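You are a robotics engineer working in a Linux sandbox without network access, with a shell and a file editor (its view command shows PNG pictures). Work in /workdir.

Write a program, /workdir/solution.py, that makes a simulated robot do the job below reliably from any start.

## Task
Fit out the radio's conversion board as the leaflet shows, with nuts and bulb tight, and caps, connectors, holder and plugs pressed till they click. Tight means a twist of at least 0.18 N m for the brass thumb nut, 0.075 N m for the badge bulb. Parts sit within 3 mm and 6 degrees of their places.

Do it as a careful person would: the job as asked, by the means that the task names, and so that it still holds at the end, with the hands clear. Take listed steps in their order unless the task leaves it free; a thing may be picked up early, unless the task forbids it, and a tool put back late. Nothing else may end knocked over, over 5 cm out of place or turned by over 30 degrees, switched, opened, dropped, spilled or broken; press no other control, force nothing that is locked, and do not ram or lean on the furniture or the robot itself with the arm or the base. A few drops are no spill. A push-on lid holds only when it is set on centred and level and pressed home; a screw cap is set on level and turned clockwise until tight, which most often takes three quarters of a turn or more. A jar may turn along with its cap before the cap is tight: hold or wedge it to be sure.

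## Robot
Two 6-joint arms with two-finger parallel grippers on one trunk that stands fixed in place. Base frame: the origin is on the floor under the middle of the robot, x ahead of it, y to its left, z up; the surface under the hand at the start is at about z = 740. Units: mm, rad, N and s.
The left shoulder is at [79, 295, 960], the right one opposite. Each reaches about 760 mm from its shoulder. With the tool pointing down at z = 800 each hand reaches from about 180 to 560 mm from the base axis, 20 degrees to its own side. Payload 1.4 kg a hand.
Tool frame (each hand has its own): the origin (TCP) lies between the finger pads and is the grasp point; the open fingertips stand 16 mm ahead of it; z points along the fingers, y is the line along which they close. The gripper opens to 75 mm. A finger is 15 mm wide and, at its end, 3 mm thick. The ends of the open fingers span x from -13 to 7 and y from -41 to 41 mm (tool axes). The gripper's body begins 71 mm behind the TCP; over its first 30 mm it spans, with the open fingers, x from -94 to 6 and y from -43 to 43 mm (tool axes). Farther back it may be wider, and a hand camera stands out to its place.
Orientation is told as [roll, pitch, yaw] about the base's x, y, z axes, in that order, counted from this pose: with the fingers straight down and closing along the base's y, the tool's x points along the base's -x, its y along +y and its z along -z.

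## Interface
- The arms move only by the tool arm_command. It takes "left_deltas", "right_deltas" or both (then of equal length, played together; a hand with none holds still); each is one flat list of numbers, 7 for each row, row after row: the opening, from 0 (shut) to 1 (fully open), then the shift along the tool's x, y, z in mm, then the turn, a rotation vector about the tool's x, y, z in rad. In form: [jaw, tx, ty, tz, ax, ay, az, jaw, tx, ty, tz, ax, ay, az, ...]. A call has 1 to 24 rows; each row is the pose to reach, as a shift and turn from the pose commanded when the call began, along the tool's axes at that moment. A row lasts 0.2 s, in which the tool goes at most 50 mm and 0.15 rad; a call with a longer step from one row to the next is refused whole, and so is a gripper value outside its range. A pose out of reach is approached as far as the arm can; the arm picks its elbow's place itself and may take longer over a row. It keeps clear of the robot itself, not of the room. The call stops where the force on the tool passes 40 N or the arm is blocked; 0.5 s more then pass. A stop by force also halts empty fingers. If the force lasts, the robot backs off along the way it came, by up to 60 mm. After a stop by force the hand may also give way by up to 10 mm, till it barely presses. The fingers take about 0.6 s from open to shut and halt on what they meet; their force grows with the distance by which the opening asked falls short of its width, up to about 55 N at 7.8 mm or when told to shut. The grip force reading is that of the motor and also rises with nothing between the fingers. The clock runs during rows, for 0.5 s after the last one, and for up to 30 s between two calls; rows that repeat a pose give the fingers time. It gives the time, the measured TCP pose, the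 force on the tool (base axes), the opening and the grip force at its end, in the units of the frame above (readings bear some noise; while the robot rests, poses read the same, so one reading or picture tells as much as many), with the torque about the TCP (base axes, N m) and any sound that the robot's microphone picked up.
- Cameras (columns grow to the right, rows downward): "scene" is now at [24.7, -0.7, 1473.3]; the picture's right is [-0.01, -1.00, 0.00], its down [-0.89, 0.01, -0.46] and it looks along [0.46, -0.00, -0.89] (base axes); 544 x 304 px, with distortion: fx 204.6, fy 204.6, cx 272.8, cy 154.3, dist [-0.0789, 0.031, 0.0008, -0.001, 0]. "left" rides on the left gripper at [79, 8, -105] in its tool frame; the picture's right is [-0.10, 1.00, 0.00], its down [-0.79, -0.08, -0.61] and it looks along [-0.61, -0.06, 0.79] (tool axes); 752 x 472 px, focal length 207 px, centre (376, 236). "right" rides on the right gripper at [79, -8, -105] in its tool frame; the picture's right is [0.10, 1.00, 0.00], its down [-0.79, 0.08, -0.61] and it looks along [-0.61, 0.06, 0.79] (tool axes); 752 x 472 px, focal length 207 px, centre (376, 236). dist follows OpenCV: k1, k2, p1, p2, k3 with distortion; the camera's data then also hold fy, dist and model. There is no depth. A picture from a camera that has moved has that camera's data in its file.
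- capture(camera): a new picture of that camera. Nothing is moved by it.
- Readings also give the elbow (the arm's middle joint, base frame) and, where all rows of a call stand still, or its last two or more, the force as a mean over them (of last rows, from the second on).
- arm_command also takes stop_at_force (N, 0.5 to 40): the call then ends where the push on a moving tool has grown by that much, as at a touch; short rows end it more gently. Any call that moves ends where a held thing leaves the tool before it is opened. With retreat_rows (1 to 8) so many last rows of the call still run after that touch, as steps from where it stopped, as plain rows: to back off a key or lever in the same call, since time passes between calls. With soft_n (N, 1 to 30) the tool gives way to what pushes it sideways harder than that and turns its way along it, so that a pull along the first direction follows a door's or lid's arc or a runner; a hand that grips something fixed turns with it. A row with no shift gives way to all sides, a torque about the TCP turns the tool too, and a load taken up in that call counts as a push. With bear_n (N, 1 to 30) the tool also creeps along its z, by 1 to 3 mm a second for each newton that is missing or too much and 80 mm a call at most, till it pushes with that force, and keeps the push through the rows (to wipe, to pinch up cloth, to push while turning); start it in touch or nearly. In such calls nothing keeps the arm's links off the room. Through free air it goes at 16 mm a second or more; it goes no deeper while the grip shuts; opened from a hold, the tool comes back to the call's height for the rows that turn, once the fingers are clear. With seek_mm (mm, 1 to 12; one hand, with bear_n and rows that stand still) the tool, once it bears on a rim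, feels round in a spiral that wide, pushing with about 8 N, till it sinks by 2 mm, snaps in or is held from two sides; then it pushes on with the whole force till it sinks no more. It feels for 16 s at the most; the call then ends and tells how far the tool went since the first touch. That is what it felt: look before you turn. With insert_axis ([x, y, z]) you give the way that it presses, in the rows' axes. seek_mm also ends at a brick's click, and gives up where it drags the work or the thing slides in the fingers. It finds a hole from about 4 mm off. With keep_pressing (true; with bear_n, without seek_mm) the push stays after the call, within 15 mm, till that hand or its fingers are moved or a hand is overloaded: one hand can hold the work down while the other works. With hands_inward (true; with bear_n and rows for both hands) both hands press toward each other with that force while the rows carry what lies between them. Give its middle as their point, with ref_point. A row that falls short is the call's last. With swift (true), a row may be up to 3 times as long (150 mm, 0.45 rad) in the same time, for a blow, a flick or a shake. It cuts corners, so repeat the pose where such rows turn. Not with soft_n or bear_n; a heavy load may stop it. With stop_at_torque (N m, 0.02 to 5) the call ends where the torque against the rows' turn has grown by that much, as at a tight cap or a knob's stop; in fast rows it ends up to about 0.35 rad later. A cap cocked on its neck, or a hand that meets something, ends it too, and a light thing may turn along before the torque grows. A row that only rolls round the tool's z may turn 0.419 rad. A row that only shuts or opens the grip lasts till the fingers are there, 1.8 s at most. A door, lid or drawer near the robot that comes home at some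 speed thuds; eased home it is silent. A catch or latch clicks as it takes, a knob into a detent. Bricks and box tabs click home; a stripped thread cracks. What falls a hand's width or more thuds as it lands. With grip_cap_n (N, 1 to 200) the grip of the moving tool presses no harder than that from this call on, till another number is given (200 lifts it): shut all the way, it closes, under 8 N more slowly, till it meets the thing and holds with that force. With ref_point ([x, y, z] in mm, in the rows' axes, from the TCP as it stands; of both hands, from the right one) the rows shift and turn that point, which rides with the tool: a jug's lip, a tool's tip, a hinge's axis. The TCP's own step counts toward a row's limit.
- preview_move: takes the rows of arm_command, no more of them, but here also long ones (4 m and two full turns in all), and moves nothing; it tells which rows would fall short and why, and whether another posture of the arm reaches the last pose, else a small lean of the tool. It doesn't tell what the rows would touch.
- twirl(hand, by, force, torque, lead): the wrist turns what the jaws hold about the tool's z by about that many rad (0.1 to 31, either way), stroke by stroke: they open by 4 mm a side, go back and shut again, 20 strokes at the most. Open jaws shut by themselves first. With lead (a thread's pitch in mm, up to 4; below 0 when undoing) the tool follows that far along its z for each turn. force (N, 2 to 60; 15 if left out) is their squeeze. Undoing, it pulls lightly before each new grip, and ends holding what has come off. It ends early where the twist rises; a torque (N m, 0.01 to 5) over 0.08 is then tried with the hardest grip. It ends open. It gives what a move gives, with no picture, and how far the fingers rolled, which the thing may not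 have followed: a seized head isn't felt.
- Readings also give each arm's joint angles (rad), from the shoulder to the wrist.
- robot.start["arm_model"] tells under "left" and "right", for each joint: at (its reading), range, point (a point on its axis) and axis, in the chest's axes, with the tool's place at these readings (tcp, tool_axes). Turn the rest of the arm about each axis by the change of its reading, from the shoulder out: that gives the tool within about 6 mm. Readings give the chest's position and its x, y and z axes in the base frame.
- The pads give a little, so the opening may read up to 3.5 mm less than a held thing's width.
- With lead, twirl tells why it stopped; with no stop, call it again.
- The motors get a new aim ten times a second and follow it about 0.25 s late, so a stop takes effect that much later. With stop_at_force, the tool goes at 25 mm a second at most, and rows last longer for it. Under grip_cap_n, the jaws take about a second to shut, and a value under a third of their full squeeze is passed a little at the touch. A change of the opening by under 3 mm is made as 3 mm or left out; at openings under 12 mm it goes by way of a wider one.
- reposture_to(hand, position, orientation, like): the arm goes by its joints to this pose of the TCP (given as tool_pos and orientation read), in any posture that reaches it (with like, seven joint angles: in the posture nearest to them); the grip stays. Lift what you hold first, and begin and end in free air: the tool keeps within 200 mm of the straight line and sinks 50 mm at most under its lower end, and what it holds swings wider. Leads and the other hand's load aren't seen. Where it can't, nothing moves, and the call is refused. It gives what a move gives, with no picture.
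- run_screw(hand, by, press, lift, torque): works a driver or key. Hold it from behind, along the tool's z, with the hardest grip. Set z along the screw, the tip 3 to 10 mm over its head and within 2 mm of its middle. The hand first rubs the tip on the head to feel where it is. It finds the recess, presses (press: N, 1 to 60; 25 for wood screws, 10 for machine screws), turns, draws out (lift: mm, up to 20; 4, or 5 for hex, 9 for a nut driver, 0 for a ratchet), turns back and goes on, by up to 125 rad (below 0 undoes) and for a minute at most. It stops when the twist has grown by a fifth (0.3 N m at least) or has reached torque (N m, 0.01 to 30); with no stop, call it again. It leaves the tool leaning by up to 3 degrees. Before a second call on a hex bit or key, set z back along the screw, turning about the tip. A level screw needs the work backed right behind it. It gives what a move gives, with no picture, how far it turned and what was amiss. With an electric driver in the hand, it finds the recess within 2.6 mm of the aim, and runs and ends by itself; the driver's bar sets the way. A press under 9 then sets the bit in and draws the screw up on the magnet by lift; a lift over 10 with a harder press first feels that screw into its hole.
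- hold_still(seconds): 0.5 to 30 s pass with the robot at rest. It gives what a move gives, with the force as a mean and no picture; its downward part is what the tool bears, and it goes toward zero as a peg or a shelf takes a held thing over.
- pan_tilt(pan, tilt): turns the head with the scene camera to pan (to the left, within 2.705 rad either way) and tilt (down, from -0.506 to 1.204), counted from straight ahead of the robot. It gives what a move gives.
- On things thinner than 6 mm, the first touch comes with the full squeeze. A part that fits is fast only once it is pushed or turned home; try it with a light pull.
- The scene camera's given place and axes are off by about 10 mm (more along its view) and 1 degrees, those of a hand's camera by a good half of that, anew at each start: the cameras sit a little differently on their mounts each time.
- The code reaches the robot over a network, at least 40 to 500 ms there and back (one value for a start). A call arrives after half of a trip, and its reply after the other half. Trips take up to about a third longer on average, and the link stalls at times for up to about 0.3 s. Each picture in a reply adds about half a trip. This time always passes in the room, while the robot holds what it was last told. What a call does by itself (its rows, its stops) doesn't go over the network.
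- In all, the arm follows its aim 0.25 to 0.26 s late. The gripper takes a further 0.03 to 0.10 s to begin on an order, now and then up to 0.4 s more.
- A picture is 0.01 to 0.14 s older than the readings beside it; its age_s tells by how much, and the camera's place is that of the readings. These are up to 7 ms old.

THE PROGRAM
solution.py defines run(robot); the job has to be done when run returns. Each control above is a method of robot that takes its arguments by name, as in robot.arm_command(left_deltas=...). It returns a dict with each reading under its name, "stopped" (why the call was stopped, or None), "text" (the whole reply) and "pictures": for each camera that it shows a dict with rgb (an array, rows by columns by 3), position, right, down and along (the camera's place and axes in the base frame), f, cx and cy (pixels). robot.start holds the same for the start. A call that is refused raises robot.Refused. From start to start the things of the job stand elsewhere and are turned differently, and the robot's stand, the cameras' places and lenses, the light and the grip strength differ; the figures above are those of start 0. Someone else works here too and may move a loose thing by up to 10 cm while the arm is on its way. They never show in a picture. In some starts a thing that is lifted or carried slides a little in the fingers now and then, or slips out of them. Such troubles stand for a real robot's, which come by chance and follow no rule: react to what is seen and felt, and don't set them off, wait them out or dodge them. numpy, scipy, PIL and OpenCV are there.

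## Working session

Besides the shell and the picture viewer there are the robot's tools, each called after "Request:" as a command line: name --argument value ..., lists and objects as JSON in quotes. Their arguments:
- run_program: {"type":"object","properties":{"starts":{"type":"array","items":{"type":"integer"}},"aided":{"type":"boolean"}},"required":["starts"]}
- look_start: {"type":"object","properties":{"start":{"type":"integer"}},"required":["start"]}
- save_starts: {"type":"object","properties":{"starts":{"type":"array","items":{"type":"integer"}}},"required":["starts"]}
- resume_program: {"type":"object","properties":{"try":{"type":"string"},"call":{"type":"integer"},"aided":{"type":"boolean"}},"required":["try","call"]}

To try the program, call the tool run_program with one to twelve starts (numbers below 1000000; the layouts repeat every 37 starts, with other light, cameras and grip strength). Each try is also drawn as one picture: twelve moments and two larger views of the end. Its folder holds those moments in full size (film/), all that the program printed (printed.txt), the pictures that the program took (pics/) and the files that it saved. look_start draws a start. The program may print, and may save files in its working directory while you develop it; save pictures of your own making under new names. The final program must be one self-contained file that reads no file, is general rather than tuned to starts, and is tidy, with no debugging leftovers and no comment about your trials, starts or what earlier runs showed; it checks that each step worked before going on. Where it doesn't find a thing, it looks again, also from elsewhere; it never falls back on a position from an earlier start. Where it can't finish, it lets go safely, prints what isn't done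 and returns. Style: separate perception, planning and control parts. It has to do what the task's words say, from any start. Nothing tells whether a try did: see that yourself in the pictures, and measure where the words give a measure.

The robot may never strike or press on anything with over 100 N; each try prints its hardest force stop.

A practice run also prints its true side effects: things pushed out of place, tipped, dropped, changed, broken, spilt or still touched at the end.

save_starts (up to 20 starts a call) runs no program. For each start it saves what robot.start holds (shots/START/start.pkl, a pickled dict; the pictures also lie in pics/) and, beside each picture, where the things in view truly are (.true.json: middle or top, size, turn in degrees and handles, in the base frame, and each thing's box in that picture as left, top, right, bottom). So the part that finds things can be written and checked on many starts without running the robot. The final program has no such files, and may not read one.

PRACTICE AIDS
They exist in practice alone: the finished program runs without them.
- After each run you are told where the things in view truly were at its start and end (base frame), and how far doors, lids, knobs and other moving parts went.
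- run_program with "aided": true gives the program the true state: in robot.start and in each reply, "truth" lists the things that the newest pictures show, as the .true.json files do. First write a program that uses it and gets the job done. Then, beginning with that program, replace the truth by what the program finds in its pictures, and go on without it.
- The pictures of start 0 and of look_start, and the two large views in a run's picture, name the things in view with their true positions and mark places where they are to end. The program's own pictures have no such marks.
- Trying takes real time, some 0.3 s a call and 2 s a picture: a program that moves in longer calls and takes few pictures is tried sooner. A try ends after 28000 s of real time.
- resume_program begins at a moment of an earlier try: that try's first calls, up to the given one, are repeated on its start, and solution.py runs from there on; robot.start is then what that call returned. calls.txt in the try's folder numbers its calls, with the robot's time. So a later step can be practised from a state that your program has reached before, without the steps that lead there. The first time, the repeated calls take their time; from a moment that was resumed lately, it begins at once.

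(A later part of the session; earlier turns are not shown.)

View /workdir/v/a.png

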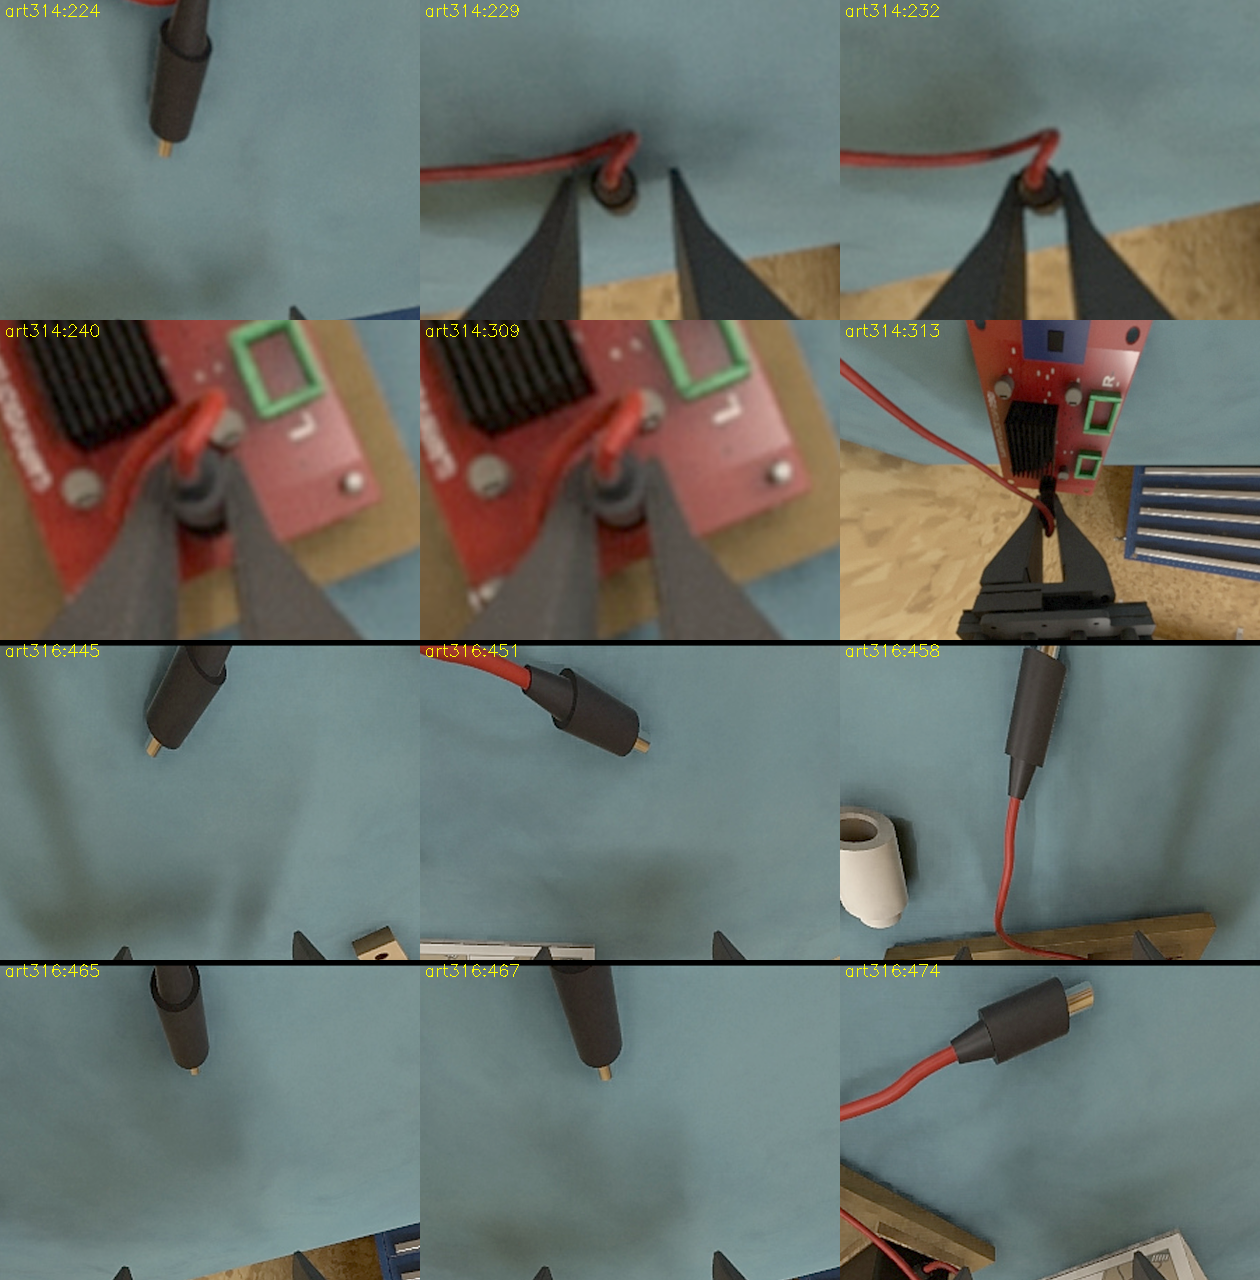

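```bash
cd /workdir && awk '/^STEP/{p=($0~/fit 15/)} p' runs/069_start314/log.txt | grep -v "fit board\|fit plug" | sed -E 's/ +/ /g; s/M \[[^]]*\]//; s/\{.*\}//; s/<[a-z_<]*//' | awk '$1==241{p=1} $1==314{exit} p' | awk '/^ at/{printf "%s",$0; next} {printf "\n%s",$0}' | grep -v capture | cut -c1-150; cat dev/pk.py; grep CHECKPOINT runs/069_start316/log.txt | tail -3
```

```text
241 353s l glide 3 [441.2 -17.2 801.4] F [-6.3 1. 2.3]  gap 11.0 54.8 at [ 0.8 0.5 6.2 -0. -0.2 0. ]
242 354s l press 4 [440.1 -16.3 797.7] F [ 3.89 -0.82 3.98]  gap 11.0 55.2 at [ 0.3 -0.8 2.5 -0. -0. -0. ]
243 355s l press 3 [439.3 -18.1 799.1] F [-3.4 0.6 -0.5]  gap 11.0 54.9 at [ 1.5 -0.6 4. 0.1 -0.6 0. ]
 fit amplifier 704 0.75 7 [-0.3 -0.6 0.1 0.3 0. -0. ]
 seen [ 0.5 -0.3 3.6 0.1 -0.6 0. ] slid [ 5.6 0.6 10.6] sd [0.2 0.4] 
245 357s l glide 3 [439.6 -18.1 808.7] F [ 0.9 -0.1 -2.4]  gap 11.0 55.2 at [ 0.7 -0.2 13.4 0.1 -0.6 -0. ]
246 358s l glide 2 [439.8 -18. 808.3] F [ 2.6 -0.4 -2. ]  gap 11.0 54.8 at [ 0.8 -0.1 13. 0.1 -0.6 -0. ]
 fit amplifier 699 0.79 63 [-0.2 -0.7 4.2 5.1 -0.3 0.2]
 fit amplifier 699 0.79 59 [-0.2 -0.7 4.3 5.1 -0.3 0.2]
 seen [ 0.9 -0. 12.7 0.1 -0.6 0. ] slid [ 5.6 0.6 10.6] sd [0.3 0.4] 
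248 360s l glide 3 [439.1 -18.6 802.3] F [-1. 1.2 0.4]  gap 11.0 55.0 at [ 1. -0.5 6.7 -0.1 -0.2 0. ]
249 361s l press 4 [439.1 -16.7 798. ] F [-2.81 1.61 4.75]  gap 11.0 55.1 at [-1.1 -1.2 2.3 -0.2 0.7 -0. ]
250 362s l press 4 [440.1 -15.5 794.6] F [-4.06 1.15 7.16]  gap 11.0 55.1 at [-2.6 -0.8 -0.8 -0.6 1.3 -0. ]
251 364s l press 4 [440. -14.8 792.7] F [-1.52 0.38 10.88]  gap 11.0 54.7 at [-3. -1.3 -2. -0.6 1.5 -0. ]
252 365s l press 4 [440. -17.1 796.2] F [-3.1 0.8 0.9]  gap 11.0 54.7 at [-1.2 -0.3 0.3 -0.6 0.9 0. ]
 fit amplifier 720 0.72 11 [-0.1 0.9 0.1 0.3 -0.1 -0.1]
 seen [-0.2 -0.2 0.4 -0.6 0.9 -0. ] slid [ 5.6 0.6 10.6] sd [0.2 0.4] 
254 367s l glide 4 [441.8 -16.5 808.1] F [ 3.8 -3.4 -2.2]  gap 11.0 54.7 at [ 0.8 0.8 12.5 0.1 0.2 -0. ]
255 368s l glide 2 [442.5 -16.4 807.2] F [ 1.9 -1.7 0.5]  gap 11.0 55.0 at [ 0.5 1.4 11.6 0.1 0.2 0. ]
 fit amplifier 706 0.80 104 [ 1. -1.2 5.5 6.3 -0.2 0.2]
 fit amplifier 706 0.80 93 [ 1. -1.2 5.6 6.4 -0.2 0.2]
 seen [ 0.6 1.5 11.9 0.1 0.3 -0. ] slid [ 5.6 0.3 10.5] sd [0.3 0.4] 
257 370s l settle 4 [441. -16.3 807.4] F [ 1.1 -0.9 -0.5]  gap 11.0 54.9 at [ 0.2 0.3 12. 0.3 0.4 0. ]
258 371s l glide 3 [441.2 -15.6 800.7] F [-0.5 -1.3 1.5]  gap 11.0 55.4 at [ 0.3 -0.1 5.4 0.1 0. 0. ]
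259 373s l press 4 [441.2 -14.1 795.6] F [-4.39 -1.31 2.78]  gap 11.0 54.7 at [-1.5 -0.6 0.2 -0.2 0.7 0. ]
260 374s l press 4 [441.2 -13.3 794.2] F [ 1.74 -2.54 5.9 ]  gap 11.0 55.0 at [-2.5 -1. -1. -0.5 1.1 0. ]
261 376s l press 4 [440.6 -12.6 792.6] F [ 0.06 -3.22 10.13]  gap 11.0 55.0 at [-2.9 -1.8 -1.7 -0.5 1. 0. ]
262 377s l press 4 [440.2 -12.4 791.1] F [-0.28 -2.33 13.1 ]  gap 11.0 54.9 at [-3.3 -2.1 -2.6 -0.6 1.2 -0. ]
263 379s l press 5 [441.3 -14.8 795.6] F [ 4.5 -2.4 -0.5]  gap 11.0 54.9 at [-0.5 -0.4 0.3 -0.2 -0.1 -0. ]
 fit amplifier 717 0.73 4 [-0. 0.5 0. 0.2 -0.1 -0.1]
 seen [-0.1 -0. 0. -0.2 -0.2 -0. ] slid [ 5.6 0.4 10.6] sd [0.2 0.3] 
265 380s l glide 4 [441.1 -16.6 809.1] F [ 1.3 -2.3 -1.4]  gap 11.0 54.2 at [ 0.1 1. 13.7 0.2 -0.2 0. ]
266 382s l glide 2 [441.3 -16.6 807.8] F [-6.4 0.7 1.2]  gap 11.0 55.5 at [ 0.1 1.1 12.4 0.1 -0.2 -0. ]
 fit amplifier 703 0.78 131 [-0.2 -1.8 6.2 7.1 -0. 0.4]
 fit amplifier 704 0.79 116 [-0.2 -1.8 6.3 7.1 -0.1 0.4]
 seen [ 1.8 0.5 12.8 0.1 -0.3 -0. ] slid [ 5.6 0.5 10.6] sd [0.3 0.4] 
268 384s l settle 4 [441.4 -16. 807.2] F [ 1.6 -3.4 1. ]  gap 11.0 55.2 at [ 1.4 0.4 12. 0.2 -0.3 0. ]
269 385s l settle 4 [441.2 -16.2 808.2] F [ 2.9 -2.6 -1.5]  gap 11.0 55.4 at [ 1.3 0.4 13. 0.3 -0.3 0. ]
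270 386s l settle 4 [441.2 -16. 807.4] F [-1.2 -2.8 -1.2]  gap 11.0 55.3 at [ 1.5 0.2 12.3 0.3 -0.4 -0. ]
271 388s l settle 4 [441.4 -16.3 809.2] F [-2.3 -2. 0. ]  gap 11.0 54.7 at [ 1.4 0.4 14. -0.2 -0.3 -0. ]
272 389s l glide 3 [441.4 -14.8 801.8] F [ 0.2 -2.7 1.2]  gap 11.0 54.9 at [ 1.1 -0.6 6.6 -0.2 -0.3 -0. ]
273 390s l press 4 [440.8 -13.6 795.3] F [-3.98 -2.23 2.57]  gap 11.0 55.2 at [-2.4 -0.7 -0.3 -0.1 1.2 0. ]
274 392s l press 4 [440.6 -12.8 793.8] F [ 3.98 -4.7 5.17]  gap 11.0 54.8 at [-2.6 -1.3 -1.5 -0.1 1.2 -0. ]
275 393s l press 4 [440.5 -12.4 792.9] F [-3.06 -2.56 9.13]  gap 11.0 54.9 at [-3.4 -1.6 -1.7 -0.5 1.6 0. ]
276 395s l press 4 [440.1 -11.8 790.8] F [-2.78 -3.85 13.99]  gap 11.0 54.9 at [-3.7 -2.3 -2.9 -0.7 1.7 -0. ]
277 396s l press 4 [440. -11.8 789.1] F [-1.11 -3.72 16.68]  gap 11.0 54.4 at [-4.2 -2.2 -4.1 -0.7 1.8 0. ]
278 397s l press 4 [439.3 -11.4 787.7] F [-0.5 -2.77 19.64]  gap 11.0 55.5 at [-4.6 -2.9 -4.9 -0.6 2. 0. ]
279 399s l press 7 [440.4 -14. 794. ] F [ 1.7 -3.7 -0.1]  gap 11.0 55.4 at [-1.5 -1. -1.5 -0.1 0.7 -0. ]
 fit amplifier 721 0.73 1 [-0.1 0.3 0.2 0.4 -0.2 0. ]
 seen [-0.1 -0.1 -1.2 0.1 0.6 -0. ] slid [ 5.6 0.5 10.6] sd [0.2 0.3] 
281 401s l glide 4 [441.1 -14.2 806.4] F [-0.3 -4.9 -3.6]  gap 11.0 55.1 at [ 0.1 0. 11.3 -0.1 0.4 0. ]
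282 402s l glide 2 [441. -14.2 805.8] F [-3.8 -2. -1.1]  gap 11.0 54.1 at [ 0.1 -0.1 10.7 -0.1 0.4 0. ]
 fit amplifier 717 0.76 62 [-0.1 -0.4 8.5 3.8 -0.7 0.1]
 fit amplifier 717 0.76 50 [-0.1 -0.4 8.5 3.8 -0.7 0.1]
 seen [-2.3 -0.7 9.1 -0.1 0. -0. ] slid [ 5.6 0.5 10.7] sd [0.3 0.3] 
284 404s l settle 4 [440.6 -15.7 807.6] F [-4.5 0.9 0.1]  gap 11.0 55.2 at [-1.8 -0.6 11.5 -0.2 0.1 -0. ]
285 406s l settle 4 [440.2 -16.2 807.8] F [0.3 0.4 0.6]  gap 11.0 55.5 at [-1.2 -0.8 11.7 -0.3 0.1 -0. ]
286 407s l settle 4 [439.8 -16.7 807.8] F [-5.4 1.4 0.5]  gap 11.0 54.8 at [-0.7 -1. 11.7 -0.2 0.2 0. ]
287 409s l settle 4 [439.4 -16.8 808.6] F [1. 0.1 0.6]  gap 11.0 55.0 at [-0.5 -1.4 12.5 -0.3 0.2 0. ]
288 410s l glide 3 [439.6 -17.7 801.1] F [-0.6 1. 0.9]  gap 11.0 55.1 at [ 0.2 -1. 5. -0.4 0.2 0. ]
289 411s l press 4 [440.9 -14.2 794.2] F [-4.92 1. 2.54]  gap 11.0 55.2 at [-3.1 -1.2 -2.2 -0.2 1.5 -0. ]
290 413s l press 4 [440.8 -13.6 792.6] F [-2.09 -0.02 6.75]  gap 11.0 55.0 at [-4. -1.4 -3.4 -0.3 1.9 -0. ]
291 414s l press 4 [440.3 -13.5 791.6] F [-2.82 0.75 10.95]  gap 11.0 55.3 at [-4.6 -1.8 -3.6 -0.5 2.2 0. ]
292 415s l press 4 [439.5 -13.5 790.5] F [-2.31 0.44 14.2 ]  gap 11.0 54.8 at [-4.7 -2.5 -4. -0.6 2.2 -0. ]
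293 417s l press 4 [438.9 -13.3 789.4] F [ 0.45 -0.06 18.67]  gap 11.0 54.9 at [-4.8 -3.1 -4.3 -0.6 2.4 0. ]
294 418s l press 4 [439.1 -11.9 788.1] F [-1.04 0.09 21.63]  gap 11.0 54.8 at [-5.1 -4. -5. -1. 2.5 -0. ]
295 420s l press 7 [439.7 -16. 794. ] F [-1.1 -0.1 2.6]  gap 11.0 55.2 at [-1.5 -1.7 -2.3 -0.6 1. 0. ]
 fit amplifier 723 0.71 11 [-0. 3.1 -0.3 0.1 -0.2 -0.1]
 seen [-0.5 -0.2 -2. -0.6 1.1 0. ] slid [ 5.6 0.5 10.6] sd [0.2 0.3] 
297 422s l glide 4 [440.6 -14.3 807.1] F [ 0. -2.3 -4.1]  gap 11.0 54.8 at [-0.9 -0.5 11.2 0.1 0.5 -0. ]
298 423s l glide 2 [440.5 -14.9 806.4] F [0.2 0.5 0.2]  gap 11.0 55.8 at [-0.9 -0.3 10.5 -0. 0.6 -0. ]
 fit amplifier 722 0.76 51 [-0.6 0.8 10.1 2.2 -2.1 0.2]
 fit amplifier 722 0.75 43 [-0.6 0.8 10.1 2.2 -2.1 0.2]
 seen [-2.8 -1.2 8.9 -0.2 0.4 0. ] slid [ 5.7 0.4 10.6] sd [0.3 0.3] 
300 425s l settle 4 [439.1 -16.7 806.9] F [ 1.6 -1. -0.7]  gap 11.0 55.4 at [-2.1 -1.6 9.9 -0.3 0.4 0. ]
301 426s l settle 4 [440. -17.8 808.5] F [-2.5 1.7 -0.3]  gap 11.0 54.5 at [-1.4 -0.3 11.6 -0.2 0.4 0. ]
302 428s l settle 4 [439.9 -18.1 808.3] F [2.5 0.5 0.2]  gap 11.0 55.6 at [-0.9 -0.3 11.4 0. 0.2 -0. ]
303 429s l glide 3 [439. -18.1 802.7] F [-1.2 1.6 1.9]  gap 11.0 55.0 at [-0.7 -1.2 5.9 -0.1 0.2 -0. ]
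304 430s l press 4 [439.9 -15.7 794.9] F [-5.27 1.47 1.46]  gap 11.0 54.9 at [-3.7 -1.2 -2.2 -0.4 1.5 -0. ]
305 432s l press 4 [439.7 -15.3 793. ] F [ 1.87 -0.16 6.42]  gap 11.0 54.3 at [-4.3 -1.5 -3.7 -0.4 1.9 0. ]
306 433s l press 4 [439.1 -15.5 791.6] F [-3.91 2.18 10.72]  gap 11.0 55.0 at [-4. -2.1 -4.3 -0.7 2. -0. ]
307 434s l press 4 [438.9 -14.6 790.6] F [-0.81 0.61 13.66]  gap 11.0 54.6 at [-4.4 -2.8 -4.7 -0.9 2.1 0. ]
308 436s l press 5 [439.5 -17.9 794.9] F [ 4.4 -0.3 0.4]  gap 11.0 54.8 at [-1.2 -0.9 -2. -0.3 0.8 0. ]
 fit amplifier 725 0.71 7 [ 0.2 2.7 -0. 0.1 -0. -0.2]
 seen [-0.4 -0.1 -1.9 -0.3 0.9 -0. ] slid [ 5.7 0.4 10.6] sd [0.2 0.3] 
310 438s l glide 4 [439.8 -17. 809. ] F [ 4.5 -0.8 -3.1]  gap 11.0 54.7 at [ 0.4 -0.9 12.3 -0.2 0.4 0. ]
 TROUBLE the plug does not go in
311 439s l glide 3 [438.9 -17.1 822.4] F [ 1.1 0.2 -2.4]  gap 11.0 55.4 at [ 0.1 -1.5 25.7 -0.4 0.6 0. ]
312 443s l travel 16 [497.4 190.3 815.3] F [ 9.9 7.3 20.7]  gap 10.1 55.1
import pickle,prog
KN={v.name:v for v in vars(prog).values() if isinstance(v,prog.Kind)}
class P(pickle.Pickler):
    def persistent_id(s,o): return o.name if isinstance(o,prog.Kind) else '#robot' if getattr(type(o),'IS_ROBOT',0) else None
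def save(o,f):
    with open(f,'wb') as h: P(h).dump(o)
def load(f,robot=None):
    class U(pickle.Unpickler):
        def persistent_load(s,n): return robot if n=='#robot' else KN[n]
    job=U(open(f,'rb')).load()
    if hasattr(job,'planner'): job.planner.__dict__.setdefault('overlooked',[]); job.planner.__dict__.setdefault('booked',{})
    return job
CHECKPOINT 437
CHECKPOINT 443
CHECKPOINT 646
```

```bash
cd /workdir && diff -r src_067 src; wc -l src/*; cat src/h_skills.py
```

```text
diff -r src_067/e_scene.py src/e_scene.py
57,58c57,60
<         """Places board and leaflet roughly from the head camera; tells whether both were seen."""
<         view = View(picture, camera_pose(picture))
---
>         """Places board and leaflet roughly from the head camera; tells whether both were seen.
>         The size in which the board shows tells how far along its view the camera truly is."""
>         views = [View(picture, camera_pose(picture) @ pose(p=(0, 0, ahead))) for ahead in range(-75, 126, 25)]
>         view = max(views, key=lambda v: find_board(v)[0])
diff -r src_067/h_skills.py src/h_skills.py
319c319,320
<         lands on the rim, it is lifted and tried again where the opening most likely is."""
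---
>         lands on the rim, it is lifted and tried again where the opening most likely is.
>         The plug is held till it has clicked, as its cord would pull it askew."""
343c344
<             clicks, tried = hand.clicks, offset()[:2]
---
>             clicks, tried, within = hand.clicks, offset()[:2], False
356c357,358
<                 if hand.clicks > clicks or offset()[2] < inside and norm(offset()[:2]) < aside:
---
>                 within = offset()[2] < inside and norm(offset()[:2]) < aside
>                 if hand.clicks > clicks or within and kind is not PLUG:
360c362,363
<             search.missed(tried)
---
>             if not within:
>                 search.missed(tried)
   135 src/a_geometry.py
   357 src/b_models.py
   211 src/c_belief.py
   384 src/d_vision.py
   386 src/e_scene.py
   641 src/f_planning.py
   139 src/g_control.py
   431 src/h_skills.py
   334 src/i_job.py
  3018 total
# ======================================================================================
# Control: handling parts
# ======================================================================================

class Fitter:
    """Looks, picks, lays, sets in, presses and screws with either hand."""
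    PECKS = 6

    def __init__(self, robot):
        self.robot, self.scene = robot, Scene(robot.start)
        self.planner = Planner(self.scene)
        self.hands = {arm: Hand(robot, self.scene, arm) for arm in self.scene.arms.values()}
        self.finger_views = dict.fromkeys(self.hands, 0)

    # ---- travelling and looking

    def park(self, hand):
        if not hand.parked:
            hand.jaw = 1.0
            hand.follow(self.planner.path(hand.arm, hand.parking, hand.balls))
            hand.parked = True

    def travel(self, hand, target):
        for other in self.hands.values():
            if other is not hand:
                self.park(other)
        if hand.held and hand.held.kind is SUPPLY:
            way = self.planner.lead_in(hand.arm, target, hand.balls, hand.held, hand.leg.trailing)
            if way:
                hand.follow(way, 0.5)
                hand.leg.trailing = True
        try:
            hand.follow(self.planner.path(hand.arm, target, hand.balls))
        except Trouble as trouble:
            trouble.tool = target
            raise

    def come_over(self, hand, target):
        """Goes to target(), a pose on the board, after a look from above the board's fittings."""
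        for _ in range(3):
            meant = target()
            self.travel(hand, self.planner.raised(hand.arm, meant, hand.balls, TABLE + STUD_TOP + 10))
            view = hand.look()
            seen = self.scene.track_board(view)
            if hand.held:
                self.scene.track_held(view, hand.held)
            if seen is False:
                raise Trouble("the board is not where it was")
            if norm(target()[:3, 3] - meant[:3, 3]) < 8:
                return hand.glide(target(), 0.4)
        raise Trouble("the board does not keep still")

    def observe(self, point, distance, arm=None, sight=-UP):
        self.regain_board()
        return self._look_at(point, distance, arm, sight)

    def _look_at(self, point, distance, arm, sight):
        arm, tool = self.planner.viewpoint(point, distance, arm, sight)
        hand = self.hands[arm]
        hand.jaw = 1.0
        self.travel(hand, tool)
        view = hand.look()
        if self.finger_views[arm] < 4:
            self.finger_views[arm] += bool(self.scene.track_fingers(view))
        return view

    def views_of(self, thing):
        """Pictures of a thing: first from where a hand is, then from two sides."""
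        hand = min(self.hands.values(), key=lambda h: norm(h.arm.pose[:3, 3] - thing.middle))
        yield hand.look()
        for side in (1, -1):
            yield self.observe(thing.middle, 110 + 1.5 * thing.kind.radius, sight=slant(thing.kind, side))

    def find_board(self):
        for hand in self.hands.values():
            if self.scene.board.known:
                self.park(hand)
            else:
                hand.follow([hand.arm.reach(hand.parking)[0]])
                hand.parked = True
        for pan, tilt in ((0, 1.0), (0.15, 0.85), (-0.15, 1.15)):
            self.robot.pan_tilt(pan=pan, tilt=tilt)
            if self.scene.overview(self.robot.capture(camera="scene")["pictures"]["scene"]):
                return
        raise Trouble("the board is not to be seen")

    def regain_board(self):
        """Where the board has been missed, looks for it from above, in the end with the head camera."""
        for side in (1, -1):
            if self.scene.board_missed:
                sight = unit(np.array([0.35, 0.5 * side, -1]))
                self.scene.track_board(self._look_at(self.scene.board.middle, 290, None, sight))
        if self.scene.board_missed:
            self.find_board()

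    def _outlooks(self, arm):
        return self.scene.board.pose[:3, 3] + np.array(
            [(-130, 100, 0), (-90, 280, 0), (80, 280, 0), (-60, 400, 0)]) * (1, arm.side, 1)

    def explore(self):
        """Looks over the board and the whole mat with both hands."""
        scene = self.scene
        for arm in self.hands:
            for attempt in range(5):
                sight = unit(np.array([0.35, 0.5 * arm.side * (-1) ** attempt, -1]))
                if scene.track_board(self._look_at(scene.board.middle, 270, arm, sight)) and attempt:
                    break
            for point in self._outlooks(arm):
                scene.survey(self.observe(point, 270, arm))

    def search(self, kind, near):
        """Looks from `near` outward till all things of the kind are found."""
        around = near * (1, 1, 0) + TABLE * UP + np.array([(0, 0, 0), (-70, 0, 0), (40, 70, 0), (40, -70, 0)])
        corners = self.scene.board.pose[:3, 3] + np.array([(0, 0, 0), (230, 300, 0), (230, -300, 0)])
        farther = np.vstack([*map(self._outlooks, self.hands), corners])
        for point in [*around, *sorted(farther, key=lambda p: norm(p - near))]:
            with suppress(Trouble):
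                self.scene.survey(self.observe(point, 180 if norm(point - near) < 100 else 250))
            self.review(self.scene.surplus())
            if self.scene.loose(kind) and kind not in self.scene.missing():
                return
        self.review(t for t in self.scene.parts if t.loose and not self.scene.loose(kind))
        if not self.scene.loose(kind):
            raise Trouble(f"no {kind.name} is to be found")

    def review(self, things):
        """Takes a close look at things that may have been mistaken."""
        for thing in things:
            with suppress(Trouble):
                self.inspect(thing)

    def inspect(self, thing):
        """Takes a close look from above, to be sure which way round a part lies."""
        radius, grain = thing.kind.radius, thing.grain
        for distance in (85, 70):
            if thing.known and not thing.inspected:
                view, thing.grain = self.observe(thing.middle, distance + 1.6 * radius), np.inf
                self.scene.survey(view, 1.2)
                thing.inspected, grain = thing.grain < 0.55 + radius / 120, min(thing.grain, grain)
        thing.grain = grain
        if not thing.known:
            raise Trouble(f"the {thing.kind.name} is not where it was")

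    def find_label(self, supply):
        """Settles which way round the supply lies, by a look at the face that is best seen."""
        def roll_over():
            supply.put(twist(np.r_[0, 0, 0, np.pi * supply.pose[:3, 0]], supply.middle) @ supply.pose,
                       at_rest(SUPPLY, supply.pose, 2, 2 * DEG))

        if supply.pose[:3, 2] @ (shoulder(1) - supply.middle) < 0:
            roll_over()
        view = self.observe(supply.middle, 150, sight=-unit(supply.pose[:3, 2] + 0.8 * UP))
        if not self.scene.track(view, supply, 2):
            supply.forget()
            self.scene.survey(view)
            raise Trouble("the power supply does not lie as it seemed")
        if not self.scene.label_shows(view, supply):
            roll_over()

    def cord_by(self, thing):
        """Looks from above whether the cord is in the way of taking a part."""
        view = self.observe(thing.middle, 140 + thing.kind.radius)
        self.scene.survey(view)
        if not thing.known:
            raise Trouble(f"the {thing.kind.name} is not where it was")
        return self.scene.cord_by(view, thing)

    # ---- taking and leaving

    def drag(self, thing, arm, first, last):
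        """Moves a part along the mat with the shut fingers."""
        hand, believed = self.hands[arm], thing.middle
        self.travel(hand, shifted(first, 45 * UP))
        hand.close(20)
        for height in (24, 12):
            view = hand.look()
            self.scene.track_around(view, thing)
            self.scene.track(view, thing, 1)
            hand.glide(shifted(first, thing.middle - believed + height * UP), 0.3)
        hand.glide(shifted(first, thing.middle - believed), 0.12)
        hand.trace(line(hand.arm.pose, shifted(last, thing.middle - believed)), 0.12, push=2)
        hand.rise(40)
        thing.forget()
        self.scene.survey(hand.look())
        if not thing.known:
            self.scene.survey(self.observe(apply(last, (0, 0, FINGER[0, 0])), 120))

    def pick(self, thing, leg):
        scene, hand, kind = self.scene, self.hands[leg.arm], thing.kind

        def grasp():
            return aligned(kind, squared(thing), leg.start) @ leg.grasp

        hand.jaw, from_board = min(leg.gap / FULL_GAP, 1.0), scene.on_board(thing.middle)
        if from_board and kind is SUPPLY:   # the fingers must not close on the rim of its tray
            tool = leg.start @ leg.grasp
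            leg.grasp = inv(leg.start) @ shifted(tool, max(TABLE + TRAY_TOP + 7 - lowest(tool, hand.balls), 0) * UP)
        self.travel(hand, shifted(grasp(), 30 * UP))
        view = hand.look()
        scene.track_around(view, thing)
        if not (scene.track(view, thing, 0.5, 0.6, 12) is not False or scene.track(view, thing, 3)
                or scene.track_propped(view, thing)):
            thing.known = False
            scene.survey(view)
            raise Trouble(f"the {kind.name} is not where it was")
        if not self.planner.can_take(hand.arm, grasp(), leg.gap, thing):
            raise Trouble(f"the {kind.name} cannot be taken as planned")
        hand.glide(shifted(grasp(), 16 * UP))
        hand.glide(shifted(grasp(), 0.5 * UP), 0.25)
        view = hand.look()
        scene.track_around(view, thing)
        scene.track(view, thing, 0.2)
        hand.settle(grasp(), tolerance=1.4)
        if hand.bears and hand.arm.pose[2, 3] > grasp()[2, 3] + 3.5:
            raise Trouble(f"the fingers do not get down round the {kind.name}")
        hand.close(kind.squeeze)
        leg.start = aligned(kind, squared(thing), leg.start)
        scene.mat |= scene.footprint(kind, thing.pose, 10)
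        self._take_hold(hand, thing, leg)
        for plug in scene.loose(PLUG) if kind is SUPPLY else ():
            leg.trailing = apply(inv(thing.pose), plug.middle)[0] < CORD_ROOT[0] - 25
            plug.forget()
        self._lift(hand, from_board)
        return hand

    def _lift(self, hand, from_board):
        """Lifts the part that has just been gripped, and sees that it comes, and comes alone."""
        thing, down = hand.held, hand.arm.pose
        hand.rise(25)
        view = hand.look()
        if from_board and self.scene.board_has_gone(view):
            hand.glide(down, 0.15)
            self.let_go(hand)
            raise Trouble(f"the board comes along with the {thing.kind.name}")
        if not hand.grips(hand.leg.width):
            raise Trouble(f"the {thing.kind.name} is not held right")
        self.scene.track_held(view, thing)

    @staticmethod
    def _take_hold(hand, thing, leg):
        """Follows how the closing fingers have turned and centred a part."""
        tool, pinched = hand.arm.pose, leg.width is None
        if pinched:
            turned = in_line(thing.kind, leg.start, leg.start @ leg.grasp, hand.arm.gap)
            thing.local = turned @ inv(leg.start) @ thing.pose
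            leg.grasp, leg.width = inv(turned) @ leg.start @ leg.grasp, hand.arm.gap + 1
        thing.hand_to(hand.arm)
        hand.held, hand.leg = thing, leg
        thing.loosen([1.1, 3, 0.4, 5 * DEG, 1 * DEG, 5 * DEG], tool[:3, :3])
        thing.constrain(tool @ inv(leg.grasp), [99, 0.1, 99, 0.4 * DEG, 99, 0.4 * DEG], tool[:3, :3], hand.arm)
        if pinched:
            thing.loosen([3, 3, 2, 4 * DEG, 4 * DEG, 10 * DEG])

    @staticmethod
    def let_go(hand, host=None):
        """Opens and withdraws. A loose plug gets more room, as its cord turns it between the fingers."""
        thing, hand.held = hand.held, None
        thing.hand_to(host)
        hand.open(hand.arm.gap + RELEASE_PLAY + (14 if thing.kind is PLUG and host is None else 1.5))
        hand.withdraw(thing.kind.retreat)

    def lay(self, hand, where=None):
        """Sets the held part down at a pose on the mat, and sees how it comes to rest."""
        scene, thing = self.scene, hand.held
        if where is None:
            where = self.planner.resting_place(thing, hand.leg)

        def tool(height):
            level = where @ hand.leg.grasp
            part = level @ thing.local
            M = shifted(level, apply(where, thing.kind.middle) - apply(part, thing.kind.middle))
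            under = min(apply(M @ thing.local, thing.kind.corners)[:, 2].min(), lowest(M, gripper_balls(hand.arm.gap)))
            return shifted(M, (height + scene.floor_under(M[:3, 3]) - under) * UP)

        self.travel(hand, tool(20))
        view = hand.look()
        scene.track_board(view)
        if not hand.grips(hand.arm.gap):
            raise Trouble(f"the {thing.kind.name} has slipped")
        scene.track_held(view, thing)
        hand.glide(tool(4), 0.25)
        if hand.bears and thing.kind.radius > 40:
            raise Trouble(f"something lies under the {thing.kind.name}")
        hand.glide(tool(0.3), 0.1)
        self.let_go(hand)
        rest = settled(thing.kind, thing.pose, scene.floor_under(thing.middle))
        thing.put(rest, at_rest(thing.kind, rest, 3, 6 * DEG))
        thing.inspected &= thing.kind is not PLUG
        scene.mat &= ~scene.footprint(thing.kind, thing.pose, 5)
        view = hand.look()
        if not scene.track(view, thing):
            thing.known = False
            scene.survey(view)

    def recover(self, trouble):
        """Gets both hands empty and clear, whatever went wrong."""
        busy = max(self.hands.values(), key=lambda hand: not hand.parked)
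        self.planner.setbacks.append(busy.arm.pose if trouble.tool is None else trouble.tool)
        for hand in self.hands.values():
            if hand.held and hand.arm.gap > 4:
                hand.held.inspected = False
                with suppress(Trouble):
                    hand.rise(hand.held.kind.entry + 8, 0.2)
                    self.lay(hand)
            if hand.held:
                hand.held.forget()
                hand.held = None
            if not hand.parked:
                with suppress(Trouble):
                    hand.open(max(hand.arm.gap + RELEASE_PLAY, 20))
                    hand.glide(self.planner.raised(hand.arm, hand.arm.pose, hand.balls, TABLE + 50), 0.3)
        with suppress(Trouble):
            self.regain_board()

    # ---- fitting

    def set_in(self, hand, place):
        """Lowers the held part into its place and lets go; tells whether it clicked. Where it
        lands on the rim, it is lifted and tried again where the opening most likely is.
        The plug is held till it has clicked, as its cord would pull it askew."""
        thing, kind, free_way = hand.held, place.kind, place.kind.entry - place.kind.stop

        def goal():
            return aligned(kind, place.pose, hand.leg.end) @ hand.leg.lean

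        def tool(height, aside=(0, 0)):
            return shifted(goal(), (*aside, height)) @ inv(thing.local)

        def offset():
            return thing.pose[:3, 3] - goal()[:3, 3]

        def entered():
            return free_way < 3 or offset()[2] < kind.entry - min(5, 0.4 * kind.entry)

        self.come_over(hand, lambda: tool(kind.entry + 12))
        self._sight(hand, place)
        search = RimSearch(kind.capture, thing.doubt(place.host, thing.pose[:3, 3])[:2, :2])
        for peck in range(self.PECKS):
            if not self.planner.can_take(hand.arm, tool(kind.stop), hand.leg.width, thing):
                raise Trouble(f"the {kind.name} cannot be set in as it is held")
            hand.glide(tool(kind.entry + 3, search.aim), 0.15)
            self._sight(hand, place)
            hand.settle(tool(kind.entry + 3, search.aim), thing.local[:3, 3])
            clicks, tried, within = hand.clicks, offset()[:2], False
            hand.glide(tool(kind.entry - min(free_way + 2.5, 8), search.aim), 0.12, 0)
            if not entered() and hand.force[2] < 5:
                hand.glide(tool(kind.entry - min(free_way + 2.5, 8) - 3.5, search.aim), 0.1, 0)
            if entered():
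                if free_way > 7:
                    hand.glide(tool(kind.stop - 1.5, search.aim), 0.15, 0)
                if kind.clicks and hand.clicks == clicks:
                    hand.press(thing.local[:3, 3], offset()[2] + 4, 28 if peck < 2 else 33)
                if hand.clicks == clicks:
                    self._sight(hand, place)
                inside = min(kind.entry - 2, 5) if kind.clicks else kind.entry - min(0.62 * free_way - 0.6, 9)
                aside = max(kind.capture + 2.5, 0.7 * kind.clicks * kind.high[:2].min())
                within = offset()[2] < inside and norm(offset()[:2]) < aside
                if hand.clicks > clicks or within and kind is not PLUG:
                    place.part = thing
                    self.let_go(hand, place.host)
                    return hand.clicks > clicks
            if not within:
                search.missed(tried)
            hand.glide(tool(kind.entry + 7, search.aim), 0.2, 0)
        raise Trouble(f"the {kind.name} does not go in")

    def _sight(self, hand, place):
        """Sees where the held part and its place are."""
        scene, view = self.scene, hand.look()
        if scene.board_has_gone(view):
            raise Trouble("the board is not where it was")
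        if not hand.grips(hand.leg.width):
            raise Trouble(f"the {place.kind.name} has slipped")
        scene.track_held(view, hand.held)

    def press_home(self, place, force):
        """Presses a part that stands in its place with the shut fingertips; True on a click."""
        thing = place.part
        arm, poke, point = self.planner.poke(thing, place.pose)
        hand = self.hands[arm]

        def tool(height):
            return shifted(place.pose @ poke, (thing.pose[2, 3] - place.pose[2, 3] + height) * UP)

        self.travel(hand, tool(30))
        hand.close(20)
        self.come_over(hand, lambda: tool(12))
        self.scene.track(hand.look(), thing)
        hand.settle(tool(4), point)
        clicks = hand.clicks
        hand.glide(tool(-2), 0.1, 0)
        clicked = hand.clicks > clicks or hand.press(point, place.kind.stop + 5, force)
        hand.rise(25)
        return clicked

    def screw(self, place, turns):
        """Turns a part clockwise, stroke by stroke; True if it is tight within so many turns."""
        scene, thing, thread = self.scene, place.part, place.kind.thread
        arm, stroke, width = self.planner.stroke(thing, place.pose)
        hand, sweep = self.hands[arm], (len(stroke) - 1) * STROKE_STEP / (2 * np.pi)

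        def tools(height=0.0):
            return shifted(place.pose @ stroke, (place.height + height) * UP)

        hand.jaw = (width + STROKE_PLAY) / FULL_GAP
        self.come_over(hand, lambda: tools(20)[0])
        goal, firmness, frictions = place.turns + turns, 0, []
        for n in count():
            if n % 4 == 0:
                scene.track_board(hand.look())
                hand.glide(tools(3 if n else 8)[0], 0.2)
                hand.settle(tools()[0], tolerance=1.4)
            hand.close(thread.squeeze)
            if not hand.grips(width):
                raise Trouble(f"the {thing.kind.name} is not between the fingers")
            push = thread.push * (place.height < thread.pitch)
            stopped = hand.trace(tools(-0.7)[1:], 0.4 if firmness else 1.0, push=push, stop_at_torque=thread.limit)
            reached = int(norm(tools()[:, :3, :3] - arm.pose[:3, :3], axis=(1, 2)).argmin())
            place.turns += sweep * reached / (len(stroke) - 1)
            hard = stopped and reached <= 2 or n > 0 and hand.moment[2] - np.mean(frictions) > thread.tight
            firmness = firmness + 1 + hard if stopped or hard else 0
            if push:
                hand.trace(tools()[reached:reached + 1], 0.5)
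            hand.open(width + STROKE_PLAY)
            if firmness >= 3 or place.turns >= goal and not firmness:
                hand.rise(25)
                return firmness >= 3
            hand.trace(tools()[reached::-1], 1.1)
            frictions.append(np.clip(-hand.moment[2], 0, 0.1))
```

```bash
cd /workdir && cat src/g_control.py
```

```text
# ======================================================================================
# Control: one hand
# ======================================================================================

class Hand:
    """Drives one arm so that its true tool, not its command, goes where it is sent."""
    STIFFNESS = np.array([370, 370, 370, 16, 16, 16]) * 1e3     # of the joints, N mm / rad
    ROW_SHIFT, ROW_TURN, ROWS = 42.0, 0.125, 22

    def __init__(self, robot, scene, arm):
        self.robot, self.scene, self.arm = robot, scene, arm
        self.aim, self.jaw, self.parked = self.told, 1.0, False
        self.held, self.leg = None, None
        self.force, self.moment, self.clicks = np.zeros(3), np.zeros(3), 0

    @property
    def told(self):
        return chain(self.arm.side, self.arm.q)[0]

    @property
    def balls(self):
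        own = gripper_balls(max(self.arm.gap, self.jaw * FULL_GAP))
        if self.held is None:
            return own
        points = apply(self.held.local, self.held.kind.hull)
        return np.vstack([own, np.c_[points, np.zeros(len(points))]])

    @property
    def parking(self):
        return pose(tool_axes(0.7 * self.arm.side, 0.12), (285, 480 * self.arm.side, 1000))

    @property
    def bears(self):
        """Whether the tool rests on something."""
        return self.force[2] > 7

    def grips(self, width):
        return self.jaw == 0 and max(width - 4.5, 4) < self.arm.gap < width + 1.5

    def _listen(self, reply):
        for sounds in re.findall("heard:(.*)", reply["text"]):
            self.clicks += len(re.findall("snap|click", sounds)) - sounds.count("pop")
        return reply

    def look(self):
        name = self.arm.name
        return self.scene.view_from(self.arm, self._listen(self.robot.capture(camera=name))["pictures"][name])

    def _send(self, aims, **options):
        """One call, a row for each aim. Tells whether a torque that was waited for ended it."""
        arm, rows = self.arm, []
        for aim in aims:
            rows += [self.jaw, *untwist(inv(self.aim) @ aim)]
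        try:
            reply = self._listen(self.robot.arm_command(**{arm.name + "_deltas": list(map(float, rows))}, **options))
        except self.robot.Refused as refusal:
            raise Trouble(f"move refused: {refusal}")
        self.force = np.array(reply.get(arm.name + "_mean force", reply[arm.name + "_force"]))
        self.moment = np.array(reply[arm.name + "_moment"])
        arm.moved_to(arm.told_pose(reply), self.force)
        arm.gap, self.parked = reply[arm.name + "_finger_gap"], False
        behind = "short by" in reply["text"] and norm((self.told - aims[-1])[:3, 3]) > 35 and not self.bears
        self.aim = self.told if reply["stopped"] or behind else aims[-1]
        if behind:
            raise Trouble("the arm falls short")
        if reply["stopped"] and "torque grew" not in reply["stopped"]:
            raise Trouble(f"move stopped: {reply['stopped']}")
        return bool(reply["stopped"])

    def follow(self, readings, pace=1.0, trust=0.6, **options):
        """Runs through joint readings, easing in and out. The share `trust` of what the
        tool then falls short is made up for in all later moves."""
        readings = np.array([solve_joints(self.arm.side, self.aim)[0], *readings])
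        tools = np.array([chain(self.arm.side, q)[0] for q in readings])
        steps = np.array([untwist(D) for D in inv(tools[:-1]) @ tools[1:]])
        rows = np.maximum(norm(steps[:, :3], axis=1) / self.ROW_SHIFT, norm(steps[:, 3:], axis=1) / self.ROW_TURN)
        along = np.r_[0, np.cumsum(np.maximum(rows, abs(np.diff(readings, axis=0)).max(1) / 0.2) + 1e-6)] / pace
        speeds = np.ones(int(along[-1] + 2.3) if along[-1] > 0.3 else 1)
        speeds[[0, -1]] = 0.5, 0.2
        at = np.cumsum(speeds) / speeds.sum() * along[-1]
        route = np.array([np.interp(at, along, joint) for joint in readings.T]).T
        for part in np.array_split(route, (len(route) - 1) // self.ROWS + 1):
            if self._send([chain(self.arm.side, q)[0] for q in part], **options):
                return True
        self.aim = self.aim @ twist(trust * (not self.bears) * untwist(inv(self.aim) @ self.told))
        return False

    def _pushing(self, q, push, point=(0, 0, 0)):
        """The aim with which the soft joints, held at q, push down at a point of the tool frame."""
        tool, points, axes = chain(self.arm.side, q)
        return q + push * (np.cross(apply(tool, point) - points, -UP) * axes).sum(1) / self.STIFFNESS

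    def trace(self, tools, pace, trust=0.0, push=0.0, **options):
        return self.follow([self._pushing(self.arm.joints_for(M), push) for M in tools], pace, trust, **options)

    def glide(self, target, pace=0.5, trust=0.6):
        """Takes the tool straight to the target."""
        self.trace(line(self.arm.pose, target), pace, trust)

    def rise(self, height, pace=0.4):
        """Lifts the tool, as straight as the arm's reach allows."""
        self.glide(self.arm.within_reach(shifted(self.arm.pose, height * UP)), pace)

    def withdraw(self, way):
        """Draws the open fingers back from a part, and up."""
        M = self.arm.pose
        self.glide(self.arm.within_reach(shifted(M, 16 * UP - way * M[:3, 2])), 0.4)

    def settle(self, target, point=(0, 0, 0), tolerance=1.1):
        """Comes down on the target, and hops till a point of the tool frame is within the
        tolerance. Always arriving from above keeps the joints' friction the same.
        Where it rests on something, it aims a little higher."""
        for _ in range(4):
            if self.bears:
                target = shifted(target, 1.5 * UP)
            elif norm((apply(target, point) - apply(self.arm.pose, point)) * (1, 1, 0.7)) < tolerance:
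                break
            self.trace([shifted(target, 5 * UP), target], 0.12, 0.6)

    def press(self, point, way, limit):
        """Pushes down at a point of the tool frame, harder and harder, till a click is heard
        or the tool has gone that way; then it eases off. True after a click."""
        q, clicks, floor = solve_joints(self.arm.side, self.aim)[0], self.clicks, self.arm.pose[2, 3] - way
        for push in np.arange(6, 2.2 * limit, 5):
            self._send([chain(self.arm.side, self._pushing(q, f, point))[0] for f in (push - 2.5, push, push, push)])
            if self.clicks > clicks or self.force[2] > limit or self.arm.pose[2, 3] < floor:
                break
        self.trace([self.arm.pose], 0.4)
        return self.clicks > clicks

    def open(self, gap):
        self.jaw = min(gap / FULL_GAP, 1.0)
        self._send([self.aim], grip_cap_n=200)

    def close(self, force):
        self.jaw = 0.0
        self._send([self.aim] * 2, grip_cap_n=force)
```

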